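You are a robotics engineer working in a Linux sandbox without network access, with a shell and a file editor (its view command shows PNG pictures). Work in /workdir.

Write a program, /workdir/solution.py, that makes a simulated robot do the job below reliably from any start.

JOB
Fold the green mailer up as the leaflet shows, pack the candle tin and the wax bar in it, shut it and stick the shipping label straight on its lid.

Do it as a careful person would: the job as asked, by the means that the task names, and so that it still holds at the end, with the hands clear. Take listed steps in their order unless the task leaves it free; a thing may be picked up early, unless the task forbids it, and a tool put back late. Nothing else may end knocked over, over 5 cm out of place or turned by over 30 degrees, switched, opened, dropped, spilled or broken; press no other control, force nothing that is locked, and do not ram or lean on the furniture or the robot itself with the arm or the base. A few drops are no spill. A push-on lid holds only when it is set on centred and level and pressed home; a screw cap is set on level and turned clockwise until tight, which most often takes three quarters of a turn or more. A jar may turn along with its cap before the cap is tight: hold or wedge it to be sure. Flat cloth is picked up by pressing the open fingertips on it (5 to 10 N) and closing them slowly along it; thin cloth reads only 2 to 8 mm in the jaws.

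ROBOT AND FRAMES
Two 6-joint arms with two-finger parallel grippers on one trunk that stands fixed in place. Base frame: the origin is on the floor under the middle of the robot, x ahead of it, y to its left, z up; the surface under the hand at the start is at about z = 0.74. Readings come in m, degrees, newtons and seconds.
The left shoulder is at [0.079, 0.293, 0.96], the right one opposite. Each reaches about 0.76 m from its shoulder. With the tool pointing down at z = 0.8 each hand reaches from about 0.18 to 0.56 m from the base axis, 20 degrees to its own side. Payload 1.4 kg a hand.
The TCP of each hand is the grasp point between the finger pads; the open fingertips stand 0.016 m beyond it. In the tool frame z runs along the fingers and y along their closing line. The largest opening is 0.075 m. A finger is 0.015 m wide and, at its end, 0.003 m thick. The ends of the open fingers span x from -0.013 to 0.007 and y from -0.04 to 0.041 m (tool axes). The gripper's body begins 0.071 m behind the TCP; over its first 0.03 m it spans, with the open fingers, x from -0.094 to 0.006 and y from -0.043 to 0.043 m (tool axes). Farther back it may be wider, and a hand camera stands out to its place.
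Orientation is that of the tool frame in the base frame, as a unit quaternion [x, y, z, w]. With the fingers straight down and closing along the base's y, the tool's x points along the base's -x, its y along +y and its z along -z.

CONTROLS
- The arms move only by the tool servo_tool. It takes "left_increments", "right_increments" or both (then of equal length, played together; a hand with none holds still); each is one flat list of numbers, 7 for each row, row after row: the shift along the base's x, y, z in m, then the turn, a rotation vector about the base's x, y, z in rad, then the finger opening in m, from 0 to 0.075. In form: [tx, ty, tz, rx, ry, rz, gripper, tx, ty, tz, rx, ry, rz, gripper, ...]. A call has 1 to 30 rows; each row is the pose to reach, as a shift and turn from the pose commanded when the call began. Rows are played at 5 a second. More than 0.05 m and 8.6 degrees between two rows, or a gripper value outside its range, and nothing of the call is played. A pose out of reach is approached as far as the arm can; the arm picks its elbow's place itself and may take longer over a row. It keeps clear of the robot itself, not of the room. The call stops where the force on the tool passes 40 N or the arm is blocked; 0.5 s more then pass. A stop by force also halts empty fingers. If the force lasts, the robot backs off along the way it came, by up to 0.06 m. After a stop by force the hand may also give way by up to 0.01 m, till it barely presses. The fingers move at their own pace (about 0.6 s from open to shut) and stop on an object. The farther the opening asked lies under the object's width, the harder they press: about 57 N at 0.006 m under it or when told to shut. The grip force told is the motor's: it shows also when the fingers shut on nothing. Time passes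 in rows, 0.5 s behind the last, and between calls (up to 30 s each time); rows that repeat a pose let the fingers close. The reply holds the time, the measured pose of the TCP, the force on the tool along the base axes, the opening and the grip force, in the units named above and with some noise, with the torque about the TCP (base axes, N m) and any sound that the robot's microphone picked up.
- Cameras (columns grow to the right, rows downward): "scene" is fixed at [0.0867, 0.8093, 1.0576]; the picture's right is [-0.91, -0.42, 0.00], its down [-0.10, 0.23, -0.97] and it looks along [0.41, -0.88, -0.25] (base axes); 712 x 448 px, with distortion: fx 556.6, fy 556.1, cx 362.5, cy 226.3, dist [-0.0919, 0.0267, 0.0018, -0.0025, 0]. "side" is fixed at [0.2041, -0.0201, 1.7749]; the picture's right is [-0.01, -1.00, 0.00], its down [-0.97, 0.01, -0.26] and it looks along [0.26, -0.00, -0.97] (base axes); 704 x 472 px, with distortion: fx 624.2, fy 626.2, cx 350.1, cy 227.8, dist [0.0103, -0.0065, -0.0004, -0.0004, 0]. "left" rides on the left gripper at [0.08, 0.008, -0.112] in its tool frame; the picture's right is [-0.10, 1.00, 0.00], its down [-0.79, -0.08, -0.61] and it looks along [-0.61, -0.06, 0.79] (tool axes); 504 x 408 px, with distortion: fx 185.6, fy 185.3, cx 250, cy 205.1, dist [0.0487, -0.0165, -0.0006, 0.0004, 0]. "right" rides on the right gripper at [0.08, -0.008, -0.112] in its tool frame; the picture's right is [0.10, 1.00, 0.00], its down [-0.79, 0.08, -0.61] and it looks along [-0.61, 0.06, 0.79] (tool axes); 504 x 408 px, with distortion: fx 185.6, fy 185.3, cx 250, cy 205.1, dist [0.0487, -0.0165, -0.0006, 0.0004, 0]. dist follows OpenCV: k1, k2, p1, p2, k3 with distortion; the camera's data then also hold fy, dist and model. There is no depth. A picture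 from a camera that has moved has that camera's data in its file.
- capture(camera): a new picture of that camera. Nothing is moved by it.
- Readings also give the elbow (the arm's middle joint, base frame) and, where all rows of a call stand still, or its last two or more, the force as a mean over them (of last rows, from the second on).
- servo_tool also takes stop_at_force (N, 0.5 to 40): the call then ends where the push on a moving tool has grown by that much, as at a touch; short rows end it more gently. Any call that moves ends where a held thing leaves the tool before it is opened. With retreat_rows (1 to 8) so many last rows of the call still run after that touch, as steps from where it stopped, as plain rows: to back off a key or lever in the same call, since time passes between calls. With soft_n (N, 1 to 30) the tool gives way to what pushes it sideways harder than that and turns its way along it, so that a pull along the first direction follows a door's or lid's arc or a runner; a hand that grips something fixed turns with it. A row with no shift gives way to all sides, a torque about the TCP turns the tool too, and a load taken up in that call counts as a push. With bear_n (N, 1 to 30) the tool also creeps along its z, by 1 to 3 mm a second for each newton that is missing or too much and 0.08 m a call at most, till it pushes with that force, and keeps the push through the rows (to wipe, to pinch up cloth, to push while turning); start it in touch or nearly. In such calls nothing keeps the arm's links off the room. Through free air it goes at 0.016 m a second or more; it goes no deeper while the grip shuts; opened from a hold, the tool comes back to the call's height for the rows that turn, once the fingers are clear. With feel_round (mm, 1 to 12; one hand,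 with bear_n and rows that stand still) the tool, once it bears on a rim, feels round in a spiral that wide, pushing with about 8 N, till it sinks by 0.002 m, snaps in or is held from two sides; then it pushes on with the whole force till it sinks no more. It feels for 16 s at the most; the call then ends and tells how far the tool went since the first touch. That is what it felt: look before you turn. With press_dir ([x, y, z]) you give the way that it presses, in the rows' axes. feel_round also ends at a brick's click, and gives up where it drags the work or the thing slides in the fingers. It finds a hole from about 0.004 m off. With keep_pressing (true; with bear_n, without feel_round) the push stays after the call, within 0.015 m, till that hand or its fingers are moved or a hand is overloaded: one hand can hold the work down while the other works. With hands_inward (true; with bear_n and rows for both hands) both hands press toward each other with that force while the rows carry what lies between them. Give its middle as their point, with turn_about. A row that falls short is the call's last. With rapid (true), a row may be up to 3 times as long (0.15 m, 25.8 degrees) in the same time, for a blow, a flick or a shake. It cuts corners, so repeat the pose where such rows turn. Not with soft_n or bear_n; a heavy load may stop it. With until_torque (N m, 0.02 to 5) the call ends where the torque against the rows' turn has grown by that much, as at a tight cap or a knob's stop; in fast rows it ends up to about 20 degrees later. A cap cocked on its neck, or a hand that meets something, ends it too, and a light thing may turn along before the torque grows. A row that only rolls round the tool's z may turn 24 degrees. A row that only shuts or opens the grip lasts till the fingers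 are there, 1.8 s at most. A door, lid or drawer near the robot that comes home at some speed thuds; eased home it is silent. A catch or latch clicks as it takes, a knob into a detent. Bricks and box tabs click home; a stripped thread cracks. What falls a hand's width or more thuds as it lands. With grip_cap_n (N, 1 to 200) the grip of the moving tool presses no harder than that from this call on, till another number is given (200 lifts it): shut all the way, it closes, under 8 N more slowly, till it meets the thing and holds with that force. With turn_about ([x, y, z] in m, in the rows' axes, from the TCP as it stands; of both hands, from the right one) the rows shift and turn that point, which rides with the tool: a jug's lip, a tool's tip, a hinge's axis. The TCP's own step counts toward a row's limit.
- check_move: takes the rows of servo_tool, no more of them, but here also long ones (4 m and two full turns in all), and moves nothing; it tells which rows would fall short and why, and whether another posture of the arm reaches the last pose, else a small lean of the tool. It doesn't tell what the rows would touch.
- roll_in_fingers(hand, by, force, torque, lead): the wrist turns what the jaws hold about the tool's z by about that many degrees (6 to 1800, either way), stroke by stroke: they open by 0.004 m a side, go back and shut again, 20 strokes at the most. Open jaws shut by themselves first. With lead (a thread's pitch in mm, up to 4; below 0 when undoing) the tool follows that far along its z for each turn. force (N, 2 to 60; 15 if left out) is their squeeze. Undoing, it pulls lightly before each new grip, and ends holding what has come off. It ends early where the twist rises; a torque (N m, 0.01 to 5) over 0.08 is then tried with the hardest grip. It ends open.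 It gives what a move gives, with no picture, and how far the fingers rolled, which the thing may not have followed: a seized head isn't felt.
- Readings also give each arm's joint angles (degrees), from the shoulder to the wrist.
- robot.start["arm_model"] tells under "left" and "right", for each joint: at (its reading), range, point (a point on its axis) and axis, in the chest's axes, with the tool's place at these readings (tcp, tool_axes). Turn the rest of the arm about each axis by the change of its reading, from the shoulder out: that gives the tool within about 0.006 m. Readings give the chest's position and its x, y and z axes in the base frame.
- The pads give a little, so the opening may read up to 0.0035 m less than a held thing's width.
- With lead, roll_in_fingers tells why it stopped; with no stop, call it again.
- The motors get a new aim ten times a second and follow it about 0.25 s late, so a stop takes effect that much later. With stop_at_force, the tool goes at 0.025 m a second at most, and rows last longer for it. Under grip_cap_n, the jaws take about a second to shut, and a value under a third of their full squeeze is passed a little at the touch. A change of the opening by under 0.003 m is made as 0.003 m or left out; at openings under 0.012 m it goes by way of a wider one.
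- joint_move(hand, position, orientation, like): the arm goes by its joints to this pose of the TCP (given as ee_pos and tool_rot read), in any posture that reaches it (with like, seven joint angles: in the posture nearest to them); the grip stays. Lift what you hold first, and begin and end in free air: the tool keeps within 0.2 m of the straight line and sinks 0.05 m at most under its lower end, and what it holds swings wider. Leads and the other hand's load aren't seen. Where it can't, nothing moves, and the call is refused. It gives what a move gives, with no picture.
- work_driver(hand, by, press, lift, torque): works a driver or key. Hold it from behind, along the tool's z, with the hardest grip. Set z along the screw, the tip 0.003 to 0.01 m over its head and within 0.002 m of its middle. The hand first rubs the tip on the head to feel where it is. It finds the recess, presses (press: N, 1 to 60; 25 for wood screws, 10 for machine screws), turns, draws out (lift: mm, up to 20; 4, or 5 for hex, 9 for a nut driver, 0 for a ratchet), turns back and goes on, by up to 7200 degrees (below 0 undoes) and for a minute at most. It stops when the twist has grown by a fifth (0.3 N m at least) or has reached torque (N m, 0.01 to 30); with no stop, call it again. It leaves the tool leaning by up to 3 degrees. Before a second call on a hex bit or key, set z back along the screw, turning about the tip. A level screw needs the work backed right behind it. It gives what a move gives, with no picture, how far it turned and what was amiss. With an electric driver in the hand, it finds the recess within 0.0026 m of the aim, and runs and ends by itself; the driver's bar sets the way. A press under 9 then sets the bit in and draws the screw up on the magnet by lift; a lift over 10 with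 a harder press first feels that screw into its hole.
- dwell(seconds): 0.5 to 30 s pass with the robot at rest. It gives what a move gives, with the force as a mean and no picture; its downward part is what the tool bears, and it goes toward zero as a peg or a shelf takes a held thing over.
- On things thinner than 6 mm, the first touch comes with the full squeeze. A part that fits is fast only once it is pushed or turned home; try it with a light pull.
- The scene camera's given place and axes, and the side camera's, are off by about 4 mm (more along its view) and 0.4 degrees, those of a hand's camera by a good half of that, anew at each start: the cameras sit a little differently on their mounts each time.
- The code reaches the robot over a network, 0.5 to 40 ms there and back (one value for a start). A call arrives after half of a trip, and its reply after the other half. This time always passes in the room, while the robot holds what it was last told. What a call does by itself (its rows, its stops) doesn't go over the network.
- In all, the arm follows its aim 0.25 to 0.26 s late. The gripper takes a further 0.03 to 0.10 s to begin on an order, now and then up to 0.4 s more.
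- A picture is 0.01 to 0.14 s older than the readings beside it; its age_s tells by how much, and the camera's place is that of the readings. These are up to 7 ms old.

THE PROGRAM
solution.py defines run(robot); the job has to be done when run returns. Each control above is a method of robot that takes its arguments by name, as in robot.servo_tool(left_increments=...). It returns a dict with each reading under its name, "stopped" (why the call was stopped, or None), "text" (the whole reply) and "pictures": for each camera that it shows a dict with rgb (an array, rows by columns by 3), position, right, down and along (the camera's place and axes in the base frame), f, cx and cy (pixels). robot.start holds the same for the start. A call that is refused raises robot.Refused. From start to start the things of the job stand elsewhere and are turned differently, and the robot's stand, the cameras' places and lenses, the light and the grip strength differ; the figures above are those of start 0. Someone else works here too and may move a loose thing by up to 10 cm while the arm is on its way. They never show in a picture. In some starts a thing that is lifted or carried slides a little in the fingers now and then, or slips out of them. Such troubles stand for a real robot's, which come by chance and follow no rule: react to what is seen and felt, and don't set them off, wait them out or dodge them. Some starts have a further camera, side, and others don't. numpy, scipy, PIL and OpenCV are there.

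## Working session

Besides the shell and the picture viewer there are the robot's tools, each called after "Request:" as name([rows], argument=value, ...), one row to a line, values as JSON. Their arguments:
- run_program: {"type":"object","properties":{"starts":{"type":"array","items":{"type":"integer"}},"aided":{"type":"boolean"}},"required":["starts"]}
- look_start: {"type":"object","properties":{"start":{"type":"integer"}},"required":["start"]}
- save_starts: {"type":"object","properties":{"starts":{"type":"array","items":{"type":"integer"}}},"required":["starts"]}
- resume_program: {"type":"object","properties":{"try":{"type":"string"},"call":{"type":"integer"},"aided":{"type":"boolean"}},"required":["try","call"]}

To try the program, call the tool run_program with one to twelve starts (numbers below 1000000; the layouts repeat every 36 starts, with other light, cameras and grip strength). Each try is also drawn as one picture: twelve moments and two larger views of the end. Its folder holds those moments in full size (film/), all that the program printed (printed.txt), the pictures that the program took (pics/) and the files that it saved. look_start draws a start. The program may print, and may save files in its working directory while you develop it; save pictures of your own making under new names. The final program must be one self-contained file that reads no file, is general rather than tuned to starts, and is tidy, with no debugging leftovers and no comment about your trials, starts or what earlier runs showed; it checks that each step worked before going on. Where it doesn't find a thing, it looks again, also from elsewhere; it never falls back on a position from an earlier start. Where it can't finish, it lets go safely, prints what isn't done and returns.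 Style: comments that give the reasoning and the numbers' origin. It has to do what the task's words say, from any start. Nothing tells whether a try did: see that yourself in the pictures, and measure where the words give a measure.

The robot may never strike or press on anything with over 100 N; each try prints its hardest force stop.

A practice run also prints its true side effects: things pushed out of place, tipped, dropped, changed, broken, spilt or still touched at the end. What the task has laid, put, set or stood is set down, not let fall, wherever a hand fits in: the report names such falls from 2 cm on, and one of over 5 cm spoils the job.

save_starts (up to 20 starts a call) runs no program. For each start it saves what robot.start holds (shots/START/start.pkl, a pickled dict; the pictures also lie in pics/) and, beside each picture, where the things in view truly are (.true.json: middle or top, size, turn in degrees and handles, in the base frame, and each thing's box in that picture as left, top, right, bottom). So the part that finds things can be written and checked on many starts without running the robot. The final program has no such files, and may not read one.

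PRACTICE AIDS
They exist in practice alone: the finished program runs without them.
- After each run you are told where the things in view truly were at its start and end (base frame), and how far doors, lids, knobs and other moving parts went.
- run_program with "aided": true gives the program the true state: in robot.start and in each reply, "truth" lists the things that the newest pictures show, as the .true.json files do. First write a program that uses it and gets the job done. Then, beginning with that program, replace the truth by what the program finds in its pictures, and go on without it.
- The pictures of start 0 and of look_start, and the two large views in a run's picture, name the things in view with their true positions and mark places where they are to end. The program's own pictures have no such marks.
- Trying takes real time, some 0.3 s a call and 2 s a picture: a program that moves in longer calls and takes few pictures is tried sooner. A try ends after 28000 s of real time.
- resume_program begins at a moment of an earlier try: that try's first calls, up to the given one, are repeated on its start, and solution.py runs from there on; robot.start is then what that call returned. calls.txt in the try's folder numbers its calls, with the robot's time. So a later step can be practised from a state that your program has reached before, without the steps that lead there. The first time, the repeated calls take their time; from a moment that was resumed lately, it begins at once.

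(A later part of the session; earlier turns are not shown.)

```bash
cd /workdir; cat src/e_fold.py
```

```text
# ------------------------------------------------------------------------------ folding

LEANING = 68  # the front wall, while the sides are rolled: from 76 on its ears prop the wall tops
HOLD = {L: (58, 36), R: (45, 36)}  # on the front wall: from its middle, and up from its crease
CORNER = vec(6, 0, 16)  # of the fingertips, on the side away from their broad backs


class Folding(Layout):
    holder = R

    def wall_grip(self, f, wall, floor=0, load=(0, 0, 0), gap=0, hand=None):
        """A hand's hold on the front wall, with wall and floor at these angles to the table."""
        hand = hand or self.holder
        v, up = self.holds.get(hand, HOLD[hand])
        point = (vec(46.5, SIGN[hand] * v, HALF_CARD) - 93 * vec(cos(floor), 0, -sin(floor))
                 - up * vec(cos(wall), 0, -sin(wall)))
        return f.pose(point, tool(hand, 38, 90 - wall, 90), gap, CORNER, load)

    def steer(self, f, wall, press=3):
        """Slide the box to this frame by its front wall, and make up for the lag."""
        way = self.wall_grip(f, wall, load=-press * Z)
        self.move({self.holder: [way]})
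        self.nudge(self.holder, 0.8 * self.lag(self.holder, self.goal[self.holder])[:3] * vec(1, 1, 0))

    def follow(self, *cameras, doubt=()):
        """The box is where the hand holds it; pictures tell the rest, and whether it slid in the fingers."""
        hand = self.holder
        if hand not in self.holds:
            return self.look(*cameras, slid=5, doubt=doubt)
        require(self.has_card(hand), "the front wall has left the fingers")
        v, up = self.holds[hand]
        across = SIGN[hand] * (self.point(hand, Y) - self.point(hand, 0 * Y))
        yaw, wall = heading(across), np.degrees(np.arccos(across[2]))
        origin = self.point(hand, CORNER) - rot(yaw * Z) @ vec(-46.5 - up * cos(wall), SIGN[hand] * v, 0)
        self.belief.expect("front", wall, 2)
        self.belief.loosen("back", 5)
        self.belief.loosen("lid", 1.5)
        self.belief.expect("box", (*origin[:2], TABLE, 0, 0, yaw), (4, 4, 1, 0.8, 0.8, 2))
        self.look(*cameras, doubt=doubt)
        if cameras:
            self.holds[hand] = self.hold_of(hand)

    def has_card(self, hand):
        """A wall of 3 mm reads 2 to 3 in the jaws."""
        return 1 < self.width[hand] < 6

    def hold_of(self, hand):
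        """How far from the middle of the front wall, and how far up it, the fingertips are."""
        _, v, z = self.box().local(self.point(hand, CORNER))
        return SIGN[hand] * v, z / sin(self.belief["front"])

    def let_go(self, hand):
        del self.holds[hand]
        self.leave(hand)

    def hold_floor(self):
        """Hold the flat blank down with the left hand."""
        turn = tool(L, 32, 0, 30)
        self.place_blank(25)
        f = self.box()
        self.move({L: [f.pose((0, 25, 30), turn, SHUT)], R: [f.pose((-73, -139, 35), tool(R, 10), 30, vec(0, -15, 16))]})
        self.look(L, R, *self.fixed, slid=2)
        require(np.linalg.norm(self.box().origin - f.origin) < 20, "the blank was moved")
        self.settle({L: self.box().pose((0, 25, 8), turn, SHUT)}, 1)
        self.press(L, 15)

    def prise_ear(self):
        """Bend the right front ear up by its edge."""
        turn, pad = tool(R, 10), vec(0, -15, 16)
        self.move({R: [self.box().pose((-73, -139, 20), turn, 30, pad)]})
        self.look(R, slid=2)
        f = self.box()
        self.settle({R: f.pose((-73, -136.5, 4), turn, 30, pad)})
        self.press(R, 5, 1)
        start, pull = self.goal[R], self.goal[L]._replace(load=-15 * Z - 7 * f.v)
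        self.play({L: [pull._replace(place=pull.place - 19 * f.v)]}, step=3)

        def edge(angle, push, down=0):
            along = cos(angle) * f.v - sin(angle) * Z
            return start._replace(place=start.place + 42 * (f.v - along), load=push * along - down * Z)

        self.play({R: [edge(0, 17, 6)]}, step=6)
        self.play({R: [edge(angle, 17) for angle in (0, 3, 6, 10, 15, 20, 25, 30, 35, 40, 45, 50)]}, step=3)
        for _ in range(4):
            if self.read[R][0][2] - start.place[2] < 29:  # 45 degrees, which leaves about 20
                self.nudge(R, 4 * Z)
        self.nudge(L, 12 * f.v, load=-17 * Z)
        self.play({R: [edge(35, 8), edge(25, 0)]}, step=8)
        self.nudge(R, -18 * f.v + 15 * Z)
        self.belief.expect("right front ear", 15, 8)
        self.look(R, slid=5)
        require(self.belief["right front ear"] > 12, "the ear stayed down")
        mark()  #dbg

    def start_front(self):
        """Raise the front wall by its ear until it stays clear of the table."""
        def pad(f, reach, wall=0, gap=24, height=None):
            point = vec(-32, -90 - reach * cos(42), reach * sin(42) if height is None else height)
            return f.pose(vec(-46.5, 0, 0) + rot(wall * Y) @ point, 
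                          rot(wall * Y) @ tool(R, 45) @ rot(-(3 + wall / 3) * Y), gap, vec(0, -gap / 2, 16),
                          wall / 8 * vec(sin(wall), 0, cos(wall)))

        f = self.box()
        self.settle({R: pad(f, 70, height=6)})
        self.move({R: [pad(f, 50, height=3.5), pad(f, 25, height=6), pad(f, 18, height=9)]}, step=8)
        self.move({R: [pad(f, 18, gap=6)]})
        self.nudge(R, gap=0)
        require(self.has_card(R), "the fingers missed the ear")
        self.move({R: [pad(f, 18, wall, 0) for wall in (12, 24, 36, 50)]})
        self.move({R: [pad(f, 18, wall, 0) for wall in (35, 18)]})
        self.nudge(R, gap=20)
        self.nudge(R, -35 * self.goal[R].turn[:, 2])
        self.belief.expect("front", 22, 8)
        self.belief.expect("right front ear", 20, 10)

    def take_front(self, upto):
        """Hook a finger behind the front wall's edge, push the wall up and grip it."""
        turn = tool(R, 38, 10, 90)

        def pad(f, angle, depth, push=0, gap=70):
            along, across = vec(cos(angle), 0, -sin(angle)), vec(sin(angle), 0, cos(angle))
            return f.pose(vec(-46.5, -45, 0) - 63 * along, turn, gap, vec(6, gap / 2, 16 - depth),
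                          push * along + (1.5 + angle / 22) * across * (depth > 0))

        angle = self.belief["front"]
        self.move({R: [pad(self.box().shifted(-8, -50), angle, -45), pad(self.box().shifted(-8), angle, -20)]})
        self.look(R, *self.fixed, slid=4)
        mark()  #dbg
        f, angle = self.box(), self.belief["front"]
        require(angle > 8, "the front wall stayed down")
        depth = min(63 * sin(angle) - 3, 12)
        self.settle({R: pad(f.shifted(-8), angle, depth)._replace(load=0 * Z)}, 1)
        steps = [(a, depth, 7, 70) for a in (angle, angle + 5, 30, 37, 45) if angle <= a <= 45]
        steps += [(55, 17, 4, 60), (upto - 12, 22, 0, 45), (upto - 4, 26, 0, 28), (upto, 28, 0, 14)]
        self.move({R: [pad(f, max(a, angle), *rest) for a, *rest in steps]}, step=7)
        self.move({R: [self.wall_grip(f, upto, gap=4, hand=R)]})
        self.belief.expect("front", upto, 3)
        self.grip_front(R)

    def grip_front(self, hand):
        self.play({hand: [self.goal[hand]._replace(gap=0)]}, grip_cap_n=200)
        require(self.has_card(hand), "the fingers missed the front wall")
        self.holder, self.holds[hand] = hand, self.hold_of(hand)

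    def raise_front(self):
        """The flat card gives no hold, so the wall is raised in stages: ear, ear's grip, wall's edge."""
        if self.belief["front"] > 50:
            return self.seize_front(R)
        self.hold_floor()
        if self.belief["front"] < 12:
            if self.belief["right front ear"] < 14:
                self.prise_ear()
            self.start_front()
        self.take_front(80)
        self.nudge(L, load=0 * Z)
        self.nudge(L, 25 * Z + 10 * self.box().v)
        self.follow(L, R, *self.fixed)
        mark()  #dbg

    def stand_off(self):
        """After a mishap with the flat blank: take both hands away, and see how far the work has got."""
        self.retire(L, R)
        self.belief.loosen("right front ear", 6)
        self.look(L, R, *self.fixed, slid=6, doubt=["front", "right front ear"])

    def regain(self):
        """After a mishap with the box in hand: take the free hand away, and grip anew if need be."""
        hand = self.holder
        self.retire(OTHER[hand])
        with suppress(Trouble):
            if hand in self.holds:
                self.steer(self.box(), 80)
                self.follow(OTHER[hand], *self.fixed, doubt=["back"])
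                if np.linalg.norm(vec(*self.holds[hand]) - HOLD[hand]) < 22:
                    return
        self.retire(hand)
        self.look(L, R, *self.fixed, slid=6, doubt=["front", "back"])
        self.seize_front(hand)

    def raise_back(self):
        """Hold the lid down and carry the floor up and over it."""
        self.steer(self.places["back"], 80)
        self.follow(L, *self.fixed)
        f, hold = self.box(), tool(L, 45, 0, 45)
        self.move({L: [f.pose((155, 50, 30), hold, SHUT)]})
        self.settle({L: f.pose((155, 50, 10), hold, SHUT)}, 1)
        self.press(L, 18)

        def over(floor, pushing=True):
            along, across = vec(cos(floor), 0, -sin(floor)), vec(sin(floor), 0, cos(floor))
            return self.wall_grip(f, 80 + 0.22 * floor, floor, 3 * along + pushing * floor / 13 * across)

        self.move({R: [over(a) for a in (15, 30, 45, 60, 75, 90)]})
        self.move({R: [over(a) for a in (100, 109)]})
        self.move({R: [over(a, False) for a in (100, 85, 70, 55)]})
        self.nudge(L, load=0 * Z)
        self.play({L: [self.goal[L]._replace(place=self.goal[L].place + shift)
                       for shift in (15 * Z + 10 * f.v, 60 * Z + 130 * f.v)]})
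        self.move({R: [over(a, False) for a in (40, 20)] + [self.wall_grip(f, 80)]})
        self.move({R: [self.wall_grip(f, a, load=(70 - a) / 7 * Z) for a in (92, 104, 117)]})
        self.move({R: [self.wall_grip(f, a, load=-3 * Z) for a in (104, 90, LEANING)]})
        self.belief.expect("back", 49, 8)
        self.belief.loosen("lid", 5)
        self.follow(L, *self.fixed, doubt=["back"])
        require(self.belief["back"] > 34, "the back wall stayed down")
        mark()  #dbg

    def fold_ears(self, hand):
        """Push both ears of a side round with one fingertip, far enough for them to stay."""
        s = SIGN[hand]
        for wall, end in (("front", -1), ("back", 1)):
            if self.belief[f"{hand} {wall} ear"] > 55:
                continue

            def behind(ear, reach=27, off=6, force=0, up=0):
                angle = self.belief[wall] + (end > 0) * min(ear / 6, 6)
                hinge, inward = vec(end * cos(angle), 0, sin(angle)), vec(-end * sin(angle), 0, cos(angle))
                along, face = cos(ear) * s * Y + sin(ear) * inward, sin(ear) * s * Y - cos(ear) * inward
                point = vec(end * 46.5, s * 90, up) + (20 if end > 0 else 26) * hinge + reach * along + off * face
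                turn = tool(hand, 42, min(25, ear / 2.4)) if end > 0 else tool(hand, 28, max(0, 18 - ear / 5), -60)
                return self.box().pose(point, turn, SHUT, load=-force * face)

            off, up = (26, 9) if end > 0 else (20, 4)
            self.move({hand: [behind(0, 70, 20, up=55)]})
            self.follow(hand, *self.fixed)
            self.track({hand: [behind(0, reach, off, up=up) for reach in (60, 42, 27)]
                        + [behind(ear, force=1.5) for ear in range(0, 141, 20)]})
            self.move({hand: [behind(90), behind(70, off=14), behind(60, 45, 25, up=50)]})
            self.belief.expect(f"{hand} {wall} ear", 72, 6)
        mark()  #dbg

    def finger(self, f, hand, v, z, lean, gap=SHUT, push=(0, 0)):
        """The tip of the inner finger at this place across a side wall."""
        s = SIGN[hand]
        return f.pose((-5, s * v, z), tool(hand, lean), gap, vec(0, -s * gap / 2, 16), (0, s * push[0], push[1]))

    def raise_outer(self, hand, wall):
        """Lift the box, and set it down with the side flap on a finger."""
        f, holder = self.box(), self.holder
        aside = f.shifted(v=-60 * SIGN[hand], z=115)
        self.move({holder: [self.wall_grip(f.shifted(z=60), wall - 2), self.wall_grip(aside, wall - 2)],
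                   hand: [self.finger(f, hand, 205, z, 45) for z in (110, 80)]})
        self.track({holder: [self.wall_grip(g, wall - 2) for g in (aside, f.shifted(z=115))]
                    + [self.wall_grip(f.shifted(z=z), wall) for z in (78, 46, 20, 9, 8, 8)],
                    hand: [self.finger(f, hand, *row) for row in (
                        (205, 28, 45), (200, 28, 45), (180, 25, 45), (160, 25, 45), (148, 28, 45),
                        (137, 38, 45), (120, 48, 42), (101, 54, 38, SHUT, (-1, 0)))]})
        self.press(holder, 6, 2)

    def roll(self, hand, wall):
        """Roll the inner wall over the ears."""
        def sweep(*rows):
            self.follow()
            self.track({hand: [self.finger(self.box(), hand, *row) for row in rows]}, step=10)

        mark()  #dbg
        if wall == LEANING:
            self.turn_front(84)
        sweep((99, 106, 35), (79, 105, 30, SHUT, (-1, 0)), (63, 97, 22, 46), (51, 82, 16, 62))
        if wall == LEANING:
            self.turn_front(LEANING)
        sweep((48, 65, 12, 58), (48, 51, 10, 53), (50, 38, 7, 48), (54, 26, 4, 42), (62, 18, 1, 33),
              (72, 17, 0, 23), (79, 22, -1, 18))
        self.latch(hand)

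    def turn_front(self, *angles):
        """Turn the front wall about its crease, from where the hand now presses it down."""
        self.follow()
        f, start = self.box(), self.goal[self.holder]
        hinge, ways = start.place + f.at(-46.5, 0, HALF_CARD) - self.point(self.holder, 0 * Z), []
        for angle in angles:
            turn = rot((angle - self.belief["front"]) * f.v)
            ways.append(start._replace(place=hinge + turn @ (start.place - hinge), turn=turn @ start.turn))
        self.play({self.holder: ways})

    def latch(self, hand):
        """Click the inner wall's tab into the floor.

        A firm pinch drags the tab across the floor to its slot.  A light one then lets the pads
        slide, so that they pull the inner wall down beside the outer one.
        """
        clicks = self.clicks
        for _ in range(3):
            for gap, cap in ((0, 16), (14, 16), (0, 6)):
                self.track({hand: [self.finger(self.box(), hand, 90 - gap / 2, 26, -2, gap)]}, grip_cap_n=cap)
            require(6 < self.width[hand] < 15, f"the {hand} inner wall did not come down")  # three plies
            for _ in range(7):
                if self.clicks == clicks:
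                    self.nudge(hand, -2.5 * Z, load=-7 * Z)
            self.nudge(hand, load=0 * Z, gap=18)
            if self.clicks > clicks:
                break
        else:
            raise Trouble(f"the {hand} tab did not click")
        for part, angle in (("outer", 89.5), ("top", 80), ("inner", 99), ("front ear", 89), ("back ear", 89)):
            self.belief.expect(f"{hand} {part}", angle, 1)
        self.nudge(hand, gap=26)
        self.nudge(hand, 75 * Z)
        mark()  #dbg

    def fold_side(self, hand):
        """Ears, outer wall, inner wall.  Once a side is done, the front wall can stand upright."""
        wall, ears = LEANING if hand == L else 91, [f"{hand} front ear", f"{hand} back ear"]
        self.steer(self.places[hand], LEANING)
        self.follow()
        self.fold_ears(hand)
        if wall != LEANING:
            self.steer(self.places[hand], 98)
            self.steer(self.places[hand], wall)
        self.follow(hand, *self.fixed, doubt=ears)
        require(min(self.belief[ear] for ear in ears) > 45, f"a {hand} ear stayed out")
        self.raise_outer(hand, wall)
        self.roll(hand, wall)

    def seize_front(self, hand):
        """Take hold of the raised front wall from above."""
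        def over(height, gap=40):
            way = self.wall_grip(self.box(), self.belief["front"], gap=gap, hand=hand)
            return way._replace(place=way.place - height * way.turn[:, 2])

        self.move({hand: [self.box().pose((-30, SIGN[hand] * 130, 110), tool(hand, 30, 10, 45), 26), over(65)]})
        self.follow(hand, *self.fixed)
        self.track({hand: [over(55), over(30), over(8), over(0, 20)]})
        self.grip_front(hand)

    def change_hands(self):
        """Pass the front wall from the right hand to the left."""
        if L not in self.holds:
            self.seize_front(L)
        if R in self.holds:
            self.let_go(R)
        self.nudge(L, load=-3 * Z)
        self.move({R: [self.box().pose((-70, -150, 110), tool(R, 30, 10, 0), SHUT)]})
        mark()  #dbg

    def stand_back(self):
        """Push the back wall upright from behind, where its ears snap under the wall tops.

        The lid's crease would give way before that, so the last push is made on the wall itself.
        """
        def behind(wall, high, v=62, off=7, lean=10, force=0):
            along, across = vec(cos(wall), 0, sin(wall)), vec(sin(wall), 0, -cos(wall))
            return self.box().pose(vec(46.5, -v, HALF_CARD) + high * along + off * across,
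                                   tool(R, 55, lean), SHUT, load=-force * across)

        self.steer(self.places["stand"], 90, 5)
        self.follow(R, *self.fixed)
        wall = self.belief["back"]
        self.move({R: [self.finger(self.box(), R, 170, 130, 45), behind(wall, 165, 175, 35)]})
        self.track({R: [behind(wall, 165, 120, 35), behind(wall, 165, 62, 30)]
                    + [behind(angle, 165) for angle in np.linspace(wall, 72, 3)]
                    + [behind(74, high, lean=lean) for high, lean in ((130, 0), (95, -10), (60, -15))]})
        self.nudge(self.holder, load=self.goal[self.holder].load + 5 * self.box().u)
        for angle in (80, 86, 92, 98, 104):
            self.track({R: [behind(angle, 58, lean=-10, force=7)]}, 0)
        self.nudge(self.holder, load=-3 * Z)
        self.move({R: [self.box().pose(point, tool(R, 55, -5), SHUT) for point in ((65, -66, 60), (75, -150, 110))]})
        self.belief.expect("back", 91, 1)
        self.belief.expect("lid", 0, 4)
        self.follow(R, *self.fixed, doubt=["back", "lid"])
        require(self.belief["back"] > 80, "the back wall did not snap upright")
        self.belief.expect("back", 91, 1)

    def set_down(self):
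        """Leave the box where it is to be packed and shut."""
        self.move({R: [Frame(330, self.belief["y"] - 250).pose((0, 0, 170), tool(R, 20), SHUT)]})
        self.steer(self.places["shut"], 91)
        self.follow()
        self.let_go(L)
        self.look(L, *self.fixed, slid=3, doubt=["front"])
        require(self.belief["front"] > 80, "the front wall did not snap upright")
        self.belief.expect("front", 90, 1)
        mark()  #dbg

    def stand_up(self):
        self.stand_back()
        self.set_down()

    def fold(self):
        attempt(self.raise_front, self.stand_off, 6)
        for step in (self.raise_back, lambda: self.fold_side(L), self.change_hands, lambda: self.fold_side(R),
                     self.stand_up):
            attempt(step, self.regain)
```

```bash
cd /workdir; cat src/f_pack.py src/g_shut.py src/h_label.py
```

```text
# ------------------------------------------------------------------------------ packing

class Packing(Folding):

    def pick(self, thing):
        """Take a thing up with the left hand, which leans as it will have to in the box."""
        self.move({L: [self.box().pose((-60, 200, 130), tool(L, 0, 25), 60)]})
        for _ in range(5):
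            grip = self.grip_for(thing, self.spots[thing])
            if not grip:
                self.shove(thing)
            elif self.take_up(thing, *grip):
                return self.nudge(L, 70 * Z)
        raise Trouble(f"the {thing} could not be taken up")

    def put_in(self, thing, v):
        """Set the held thing on the floor of the box; the lid's face guides it down."""
        def grip(u, z, gap=0):
            return self.at_thing(self.box().shifted(u, v), z, gap)

        self.move({L: [self.at_thing(self.box().shifted(-50, 200), 125, 0), grip(-15, 115)]})
        self.look(L, *self.fixed, slid=3)
        self.track({L: [grip(4, z) for z in (95, 90, 70, 45, 22)]})
        self.press(L, 1)
        require(self.has(thing) and self.point(L)[2] < TABLE + 25, f"the {thing} did not reach the floor of the box")
        del self.holds[L]
        gap = WIDTH[thing] + 7
        self.nudge(L, gap=gap)
        self.track({L: [grip(2, 35, gap), grip(-5, 70, gap), grip(-15, 115, gap)]})

    def lies_inside(self, thing):
        """The front wall hides half of a thing, and the rest is in the shade, so only its own colour counts.

        Inside, the tin shows 1000 mm squared of gold (the card's cut edges 300), the wax 500 of purple.
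        """
        self.move({L: [self.at_thing(self.box().shifted(-15), 115, 60)]})
        pic = self.look(L, *self.fixed, slid=5)[0]
        colour, least = ("gold", 600) if thing == TIN else ("purple", 150)
        inside = self.box().place(level_grid(np.arange(-40, 41), np.arange(-75, 76), TOP[thing]))
        print('  inside', thing, pic.sample(pic.colours[colour], pic.project(inside)).sum().round())  #dbg
        return pic.sample(pic.colours[colour], pic.project(inside)).sum() > least

    def pack_one(self, thing, v):
        if L in self.holds or not self.lies_inside(thing):
            if L not in self.holds:
                self.pick(thing)
            self.put_in(thing, v)
            require(self.lies_inside(thing), f"the {thing} is not seen in the box")
        mark()  #dbg

    def lift_clear(self):
        """After a mishap in packing: lift the thing if the hand still has it, else take the hand away."""
        if L in self.holds and self.has(self.holds[L]):
            self.nudge(L, (TABLE + 125 - self.point(L)[2]) * Z)
        else:
            self.retire(L)

    def pack(self):
        for thing, v in ((TIN, -28), (WAX, 35)):
            attempt(lambda: self.pack_one(thing, v), self.lift_clear, 5)


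# ------------------------------------------------------------------------------ shutting

class Shutting(Packing):

    def at_wing(self, hand, wing, gap, reach=30, lid=0, up=56, off=0):
        """The near fingertip on the outer face of a wing; the far one is behind the lid."""
        s = SIGN[hand]
        point = vec(-reach * sin(wing) + off * cos(wing), s * (82.5 + reach * cos(wing) + off * sin(wing)), up)
        return self.box().pose(vec(45, 0, 64.5) + rot(-lid * Y) @ point, tool(hand, 55, 0.7 * lid, 90), gap,
                               vec(-6, -s * gap / 2, 16))

    def crease_wing(self, hand):
        """Push a wing round, then pinch it flat against the lid, so that it stays well folded."""
        self.move({hand: [self.at_wing(hand, 0, 20, 80, up=100), self.at_wing(hand, 0, 20, 75, off=25)]})
        self.settle({hand: self.at_wing(hand, 0, 20, off=25)}, 1)
        self.track({hand: [self.at_wing(hand, wing, gap, off=4) for wing, gap in (
            (0, 20), (30, 30), (60, 45), (90, 48), (120, 42), (145, 32), (165, 20), (174, 10))]})
        self.play({hand: [self.goal[hand]._replace(gap=0)]}, grip_cap_n=20)
        self.track({hand: [self.at_wing(hand, wing, gap, off=4) for wing, gap in ((150, 32), (120, 44), (90, 50), (60, 50))]})
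        self.move({hand: [self.at_wing(hand, 20, 50, 60, up=70)]})
        self.belief.expect(f"{hand} wing", 92, 3)

    def at_tuck(self, hand, lid, tuck, reach, gap, ahead=None, push=0, press=0):
        """Fingertips so far along the tuck flap; they push the lid shut, or press it on its crease."""
        turn = rot(-lid * Y)
        point = vec(45, SIGN[hand] * 15, 64.5) + turn @ (89.5 * Z + rot(-tuck * Y) @ Z * reach)
        return self.box().pose(point, tool(hand, 32, lid + tuck if ahead is None else ahead, 90), gap,
                               load=turn @ vec(-push, 0, -press))

    def hold_tuck(self, hand):
        """Steady the box by the tuck flap, and hold it upright."""
        def near(reach, ahead=0, gap=40):
            return self.at_tuck(hand, lid, tuck, reach, gap, min(lid + tuck + ahead, 75))

        lid, tuck = self.belief["lid"], self.belief["tuck"]
        self.move({hand: [self.box().pose((20, SIGN[hand] * 130, 240), tool(hand, 32, 15, 75), 40), near(85, 15)]})
        self.look(hand, *self.fixed, slid=3)
        self.track({hand: [near(70, 10), near(45, 4), near(22), near(22)]})
        self.play({hand: [self.goal[hand]._replace(gap=0)]}, grip_cap_n=30)
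        require(self.has_card(hand), "the fingers missed the tuck flap")
        self.move({hand: [self.at_tuck(hand, 0, 0, 22, 0, press=3)]})
        for name in ("lid", "tuck"):
            self.belief.expect(name, 0, 3)

    def pin(self, hand):
        """Pin the box with one fingertip on a side wall and the other outside it, clear of the lid."""
        def corner(back):
            way = self.box().pose((-22, SIGN[hand] * 88, 67), tool(hand, 50), 12, vec(0, -SIGN[hand] * 6, 16))
            return way._replace(place=way.place - back * way.turn[:, 2])

        self.move({hand: [corner(80), corner(25)]})
        self.look(hand, *self.fixed, slid=3, doubt=["left wing", "right wing"])
        require(min(self.belief["left wing"], self.belief["right wing"]) > 70, "a wing stayed out")
        self.track({hand: [corner(back) for back in (20, 12, 6, 2, 1)]})
        self.press(hand, 20, 1)
        require(self.point(hand)[2] > TABLE + 52, "the finger missed the side wall")

    def crease_tuck(self, hand):
        """Break the flap's crease, then the lid's, by the held flap; a broken crease is much softer.

        The wrist turns by 80 degrees, and the lid leans back for the rest.
        """
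        for way in (((-4, 20), (-10, 45), (-16, 70), (-22, 92), (-28, 110)),
                    ((-10, 75), (5, 48), (25, 30, 2), (45, 18, 4), (60, 8, 4)), ((48, 20), (31, 36))):
            self.move({hand: [self.at_tuck(hand, lid, tuck, 22, 0, None, *push) for lid, tuck, *push in way]}, step=10)
        self.leave(hand, 36, 45)
        self.belief.expect("tuck", 36, 5)
        self.belief.expect("lid", 30, 5)
        mark()  #dbg

    def on_lid(self, hand, lid, point, finger, gap, load):
        """The near (1) or far (-1) fingertip at this point of the lid's frame, pushing with this load."""
        s, turn = SIGN[hand], rot(-lid * Y)
        return self.box().pose(vec(45, -s * 22, 64.5) + turn @ point, tool(hand, 32, 28, 90), gap,
                               vec(6, -finger * s * gap / 2, 16), turn @ load)

    def lead_tuck(self, hand, fold):
        """Lead the tuck flap in behind the front wall with the near fingertip, which clings to it.

        The flap's tip clears the wall from 111 degrees on, with the lid at under 54.  It must not be
        folded much further: its spring is what keeps the lid shut, and after 135 too little is left.
        """
        def on_flap(lid, tuck, reach=36, above=0):
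            turn = rot(-tuck * Y)
            push = np.interp(tuck, (50, 110), (0.5, 3)) * (above == 0)
            return self.on_lid(hand, lid, 89.5 * Z + turn @ vec(2 + above, 0, reach), 1, 44, -push * turn @ X)

        self.move({hand: [on_flap(self.belief["lid"], self.belief["tuck"], 42, above) for above in (55, 25)]})
        self.look(hand, *self.fixed, slid=4, doubt=["lid"])
        lid, tuck = self.belief["lid"], self.belief["tuck"]
        way = [(lid, tuck, 42, above) for above in (14, 7, 0)]
        way += [(max(lid, a), b, reach) for a, b, reach in (
            (30, 42, 42), (33, 50, 41), (37, 60, 39), (40, 68, 38), (42, 77, 37), (43, 88, 36)) if b > tuck]
        way += [(43, 98), (43, fold - 12), (43, fold - 6), (44, fold), (49, fold), (55, fold), (61, fold)]
        self.track({hand: [on_flap(*step) for step in way]}, step=6)

    def press_lid(self, hand):
        """Take the lid down with the far fingertip, while the near one moves out over the front wall."""
        self.track({hand: [self.on_lid(hand, lid, vec(2, 0, reach), -1, gap, -3 * X) for lid, reach, gap in (
            (62, 57, 50), (66, 60, 56), (71, 61, 60), (77, 61, 60), (82, 61, 60), (87, 61, 60))]}, 0.4)
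        self.press(hand, 12)

    def crease_wings(self):
        """Each hand creases the wing on its side while the other holds the tuck flap; the right one last."""
        if self.belief["right wing"] < 70:
            self.move({R: [self.box().pose((0, -170, 200), tool(R, 30, 0, 60), 20)]})
            self.hold_tuck(L)
            self.crease_wing(R)
            self.leave(L, by=36)
            self.move({L: [self.box().pose((40, 170, 220), tool(L, 40, 10, 90), 20)]})
        self.hold_tuck(R)
        if self.belief["left wing"] < 70:
            self.crease_wing(L)
        mark()  #dbg

    def close_once(self):
        if not self.fold_to:
            self.crease_wings()
        self.pin(L)
        if not self.fold_to:
            self.crease_tuck(R)
            self.fold_to = 112
        if self.belief["lid"] < 64:  # with the lid any lower the flap is inside already
            self.fold_to += 6  # a flap that stayed outside is folded further the next time
            self.lead_tuck(R, self.fold_to)
        else:
            self.move({R: [self.on_lid(R, lid, vec(2, 0, reach), -1, 50, 0 * X) for lid, reach in ((20, 120), (50, 61))]})
        self.press_lid(R)
        self.leave(R, 62)
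        self.leave(L, 12)
        for name, angle in (("lid", 91), ("tuck", 90), ("left wing", 90), ("right wing", 90)):
            self.belief.expect(name, angle, 2)
        self.look(L, R, *self.fixed, slid=6, doubt=["lid", "tuck"])
        require(self.belief["lid"] > 84, "the lid did not stay shut")
        mark()  #dbg

    def see_lid(self):
        self.retire(L, R)
        self.look(L, R, *self.fixed, slid=6, doubt=["lid", "tuck", "left wing", "right wing"])

    def close(self):
        self.fold_to = 0
        self.move({L: [self.box().pose((-30, 33, 180), tool(L, 0, 30), 40)]})
        attempt(self.close_once, self.see_lid)


# ------------------------------------------------------------------------------ labelling

NEAR_END = vec(-27, 0, 0)  # the fingertips on the label: 12 mm into the 24 that overhang the feeder
ON_LID = (-1, -20)  # the label's middle, as the leaflet has it
LID = 67
DROOP = 5  # of the label, from the fingers that hold it by one end


class Job(Shutting):

    def at_label(self, spot, z, gap=0, u=0, ahead=None):
        """The right hand at the near end of a label whose middle is at this spot."""
        side, flattest = self.label_grip
        return spot.pose(NEAR_END + vec(u, 0, z), rot(side * Z) @ tool(R, 0, ahead or flattest, -90), gap)

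    def choose_label_grip(self):
        """The flattest hold on the label that the wrist allows, at the feeder and over the lid.

        The hand may come from up to 45 degrees to the right; beyond that the fingers' broad backs
        would meet the feeder.
        """
        def room(grip):
            self.label_grip = grip
            ways = [self.at_label(self.spots[LABEL], z, u=u) for u, z in ((0, 76), (-30, 76), (10, 115))]
            ways += [self.at_label(self.box().shifted(*ON_LID), z, u=u, ahead=71) for u, z in ((0, 72), (-20, 76))]
            return min(min(leeway(R, way) for way in ways), 6) * 5 + grip[1] - abs(grip[0] - 20) / 5

        self.label_grip = max([(side, ahead) for side in range(10, 46, 5) for ahead in range(46, 71, 4)], key=room)

    def take_label(self):
        """Pinch the end of the label that overhangs the feeder, and peel it off."""
        spot = self.spots[LABEL]
        x, y, _ = spot.at(-50, 0)
        self.move({R: [Frame(max(x, 345), y).pose((0, 0, 150), tool(R, 0, 20, -20), 60)]})
        spot = self.spots[LABEL] = self.locate(LABEL, [self.picture(R)], spot) or self.search(LABEL)
        self.choose_label_grip()
        self.move({R: [self.at_label(spot, 125, 32, -25, self.label_grip[1] - 10), self.at_label(spot, 100, 32, -30),
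                       self.at_label(spot, 76, 32, -30)]})
        self.track({R: [self.at_label(spot, 76, 32, u) for u in (-30, -22, -12, -4, 0, 0)]})
        self.track({R: [self.at_label(spot, 78)]}, grip_cap_n=20)
        self.track({R: [self.at_label(spot, z, 0, u) for u, z in ((1, 86), (4, 96), (8, 106), (10, 118), (10, 130))]})

    def view_lid(self):
        """Fit the box from straight above the label's place; from there a droop does not look like a turn."""
        self.move({L: [self.box().pose((0, 100, 170), tool(L, 15, 10, -20), SHUT),
                       self.box().pose((10, 45, 150), tool(L, 15, 10, -90), SHUT)]})
        return self.look(L, *self.fixed, slid=3)[0]

    def label_in_hand(self):
        """(u, v, yaw) by which the held label is off the pose that the fingers should give it."""
        side, tip = self.label_grip[0], self.point(R)
        turn = np.array([self.point(R, TIP + axis) - tip for axis in (X, Y, Z)]).T
        turn = turn @ (rot(side * Z) @ tool(R, 0, 90, -90)).T @ rot(DROOP * Y)
        score, *off = match([self.picture(L)], SHEET, tip - turn @ NEAR_END, turn, (16, 24), 1,
                            np.arange(-30, 30.1, 0.5))
        print('  sheet', self.robot.n, round(score, 2), ints(off))  #dbg
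        self.label_held = score > LEAST_SCORE[SHEET]
        require(self.label_held, "the label is not in the fingers")
        return off

    def dab(self, u, v):
        """Press on a spot of the lid with the left fingertips."""
        way = self.box().pose((u, v, LID + 10), tool(L, 20, 5), SHUT)
        self.move({L: [way._replace(place=way.place + 10 * Z)]})
        self.settle({L: way}, 1)
        self.press(L, 8, most=27)

    def lay_label(self):
        """Lay the label on the lid, hold it there with the left hand, and let go."""
        def held(z, gap=0, back=0):
            way = self.at_label(spot, z, gap, ahead=71 - back / 3)
            return way._replace(place=way.place - back * way.turn[:, 2] * vec(1, 1, 0))

        if not self.label_held:
            self.take_label()
        self.view_lid()
        spot = wanted = self.box().shifted(*ON_LID)
        self.move({R: [self.at_label(spot, 135)]})
        for heights in ((115, 108, 108), (108, 108, 108)):  # the second look catches a slide in the fingers
            self.track({R: [held(z) for z in heights]})
            u, v, yaw = self.label_in_hand()
            spot = Frame(*wanted.origin[:2], wanted.yaw - yaw).shifted(-u, -v)
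        self.track({R: [held(z) for z in (108, 104, 100, 96, 90, 85, 80, 76, 73, 72)]})
        self.move({L: [self.box().pose((15, 20, 130), tool(L, 20, 5), SHUT)]})
        self.dab(15, -15)
        self.track({R: [held(72, 8), held(77, 16)] + [held(75, 16, back) for back in (6, 12, 20, 35)]})
        self.label_held = False
        self.move({R: [held(110, 30, 70)]})

    def smooth_label(self):
        """Press the label down from end to end, and see that it lies straight."""
        for u in (-10, -30, 32):
            self.nudge(L, 14 * Z, load=0 * Z)
            self.dab(u, ON_LID[1])
        self.leave(L, SHUT)
        pic, lid = self.view_lid(), self.box().shifted(*ON_LID, LID)
        score, u, v, yaw = match([pic], SHEET, lid.origin, lid.turn, (20, 40), 1, np.arange(-30, 30.1))
        print('  stuck', self.robot.n, round(score, 2), ints([u, v, yaw]))  #dbg
        return score > LEAST_SCORE[SHEET] and abs(yaw) < 8

    def lift_label(self):
        """After a mishap with the label: lift it if the hand still has it, else take the hand away."""
        if self.label_held:
            self.nudge(R, (TABLE + 135 - self.point(R)[2]) * Z)
        self.retire(*(L,) if self.label_held else (L, R))

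    def label(self):
        self.label_held = False
        self.move({R: [self.box().pose((-40, -140, 170), tool(R, 15, 5, 30), 60)]})
        attempt(self.lay_label, self.lift_label)
        require(attempt(self.smooth_label, lambda: self.retire(L)), "the label is not seen lying straight on the lid")

    def withdraw(self):
        """Set down what the left hand still carries, and take both hands away."""
        with suppress(Trouble):
            if L in self.holds:
                self.press(L, 1, 4, 200)
        with suppress(Trouble):
            self.retire(L, R)


def run(robot):
    job = Job(robot)
    steps = {"laying out the blank": job.lay_out, "folding the mailer": job.fold, "packing": job.pack,
             "shutting the lid": job.close, "sticking on the label": job.label}
    for done, step in enumerate(steps.values()):
        try:
            step()
        except Trouble as trouble:
            print(f"Not done: {', '.join(list(steps)[done:])}, because {trouble}.")
            break
    job.withdraw()
```

```bash
cd /workdir; cat t_foot.py t_plan.py; wc -l dry.py lab.py; grep -n "^def \|^class \|    def \|^TOP\|^MAP" src/b_see.py | cut -c1-120; grep -h -i "out of reach" runs/099_start*/calls.txt runs/099_start*/log.txt | head -3 | cut -c1-400
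```

```text
"""low parts of the hands, in the frame of the box, by step"""
import sys,io,os,lab,dry,collections
from lab import *
import t_plan
HULL=np.array([(x,y,-70) for x in(-20,-90) for y in(-78,78)]+[(-94,y,-71) for y in(-43,43)]+[(100+a,b,-122) for a in(-20,20) for b in(-20,20)]+[(0,0,16)])
rec=collections.OrderedDict()
class F(dry.Fake):
    def servo_tool(s,**kw):
        st0=dict(s.st); rows={h:np.reshape(kw[h+'_increments'],(-1,7)) for h in s.st if h+'_increments' in kw}; r=lab.RIG
        for i in range(len(next(iter(rows.values())))):
            for h,x in rows.items():
                s.st[h]=(st0[h][0]+x[i,:3],dry.Rot.from_rotvec(x[i,3:6]).as_matrix()@st0[h][1],x[i,6])
                P=r.box().local(1000*s.st[h][0]+HULL@s.st[h][1].T); w=lab.line().split(':')[0]
                ax,pts=joint_axes(h,1000*s.st[h][0],s.st[h][1]); e=rec.setdefault((w,h),[[],99,r.box().origin[:2]]); e[0]+=list(P[P[:,2]<88]); e[1]=min(e[1],516-np.linalg.norm(pts[3]-pts[1]))
        return s.rep()
t_plan.F=F; t_plan.FULL=True; print(t_plan.one(int(sys.argv[2])))
for (w,h),(P,m,o) in rec.items():
    P=np.array(P).reshape(-1,3); Q=P[P[:,1]<-125]
    if len(Q) or m<40: print(w,h[0],ints(o),'reach%.0f'%m,*['v>%d:u%.0f..%.0f'%(a-50,*np.percentile(Q[(Q[:,1]<=a)&(Q[:,1]>a-50),0],(0,100))) for a in range(-125,-400,-50) if ((Q[:,1]<=a)&(Q[:,1]>a-50)).any()])
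"""plans on the start pictures, and dry-runs the whole job with perfect perception"""
import sys,io,os,lab,dry
from t_cal import *
from laymap import truth
from t_range import F
from mont import mont
lab.DRY=True
def one(s):
    os.chdir('/workdir'); P,box=loadcal(s); T=truth(s); f=F(s); f.worst={}; out=sys.stdout; sys.stdout=buf=io.StringIO(); r=begin(f)
    r.belief.expect('box',box,1)
    r.spots={k:Frame(*1000*vec(*T[n]['centre'][:2]),wrap(2*(T[n]['yaw']+o))/2) for k,n,o in((TIN,'candle tin',0),(WAX,'wax bar',0),(LABEL,'shipping label',90))}
    r.map_table(list(P.values())); r.plan(); planned(); o=buf.getvalue().strip()[5:]; was={t:r.spots[t].origin for t in(TIN,WAX)}
    r.fit_blank=lambda p:True; r.locate=lambda t,*a:r.spots[t]; r.picture=lambda c:None; r.has=lambda t:True; r.has_card=lambda h:True; lab.require=lambda *a:0; r.slide=lambda w,f:r.play(w); r.label_in_hand=lambda:(0,0,0); ins=iter([0,1,0,1]); r.lies_inside=lambda t:(r.move({L:[r.at_thing(r.box().shifted(-15),115,60)]}),next(ins))[1]; lab.match=lambda *a:(1,0,0,0); r.press=lambda *a,**k:True; r.survey=r.plan=lambda:0
    n=[0]; sh=r.shove
    def shove(t): n[0]+=1; sh(t)
    r.shove=shove
    try:
        r.lay_out(); o+=' shoves %d'%n[0]+''.join(' %s%s>%s'%(t[0],ints(was[t][:2]),ints(r.spots[t].origin[:2])) for t in was if np.linalg.norm(was[t]-r.spots[t].origin)>1)
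        if FULL: r.fold(); r.pack(); r.close(); r.label(); r.withdraw(); o+=' %s'%(r.label_grip,)
    except Trouble as e: o+=' TROUBLE %s'%e
    sys.stdout=out
    return '%d %s '%(s,o)+' '.join('%s:%d%s'%(w,*v) for w,v in f.worst.items() if v[0]<0)
FULL=sys.argv[1]=='f'
if __name__=='__main__':
    for l in Pool(2).map(one,eval(sys.argv[2])): print(l)
   46 dry.py
  157 lab.py
  203 total
5:def ramp(x, none, full):
9:def level_grid(xs, ys, height):
13:class Picture:
16:    def __init__(self, camera, data):
34:    def project(self, points, pose=None):
39:    def rays(self, pixels):
43:    def on_plane(self, pixels, height):
48:    def sample(image, pixels):
52:    def colours(self):
72:class Belief:
86:    def __init__(self, rest):
107:    def __getitem__(self, name):
110:    def spread(self, name):
113:    def expect(self, name, value, spread):
120:    def loosen(self, name, spread):
123:    def kept(self, hand, axes):
127:    def true_pose(self, hand, place, turn, load):
134:    def read_pose(self, hand, place, turn, load):
143:    def poses(self, x=None):
147:    def camera_pose(self, pic, x):
157:    def take_in(self, pic, place=None, turn=None, load=None):
170:    def outline(self, pic):
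192:    def slopes(self, pic, panels, points, normals):
194:        def pixels(x, poses=None, pose=None):
211:    def edges(pic, pixels, normals, reach):
225:    def fit(self, pics):
254:    def misfit(self, pics):
265:        def area(names, values):
273:    def choose(self, pics, names):
284:    def seek(self, pics):
295:MAP_CELL = 4.0
296:MAP_X, MAP_Y = np.arange(-100, 1000, MAP_CELL), np.arange(-700, 800, MAP_CELL)
299:def from_above(pic, image, height=TABLE):
304:def find_blank(pics):
320:def patch(u0, u1, v0, v1):
325:def ring(inner, outer):
329:def border(u1, v1, wide):
335:TOP = {TIN: 20, WAX: 18, LABEL: 75, SHEET: 0}
346:def match(pics, thing, origin, turn, half, cell, yaws):
366:def table_edge(pics):
  EXTRA 147 raise_back:188 {'left hand out of reach, approached as far as the arm can': "row 1 (row 1: the arm can't take that pose from this posture; short by 0.017 m and 1.0 degrees)"}
  EXTRA 149 raise_back:188 {'left hand out of reach, approached as far as the arm can': "row 1 (row 1: the arm can't take that pose from this posture; short by 0.018 m and 2.0 degrees)"}
  EXTRA 151 raise_back:189 {'left hand out of reach, approached as far as the arm can': "row 1 (row 1: the arm can't take that pose from this posture; short by 0.016 m and 2.0 degrees)"}
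```

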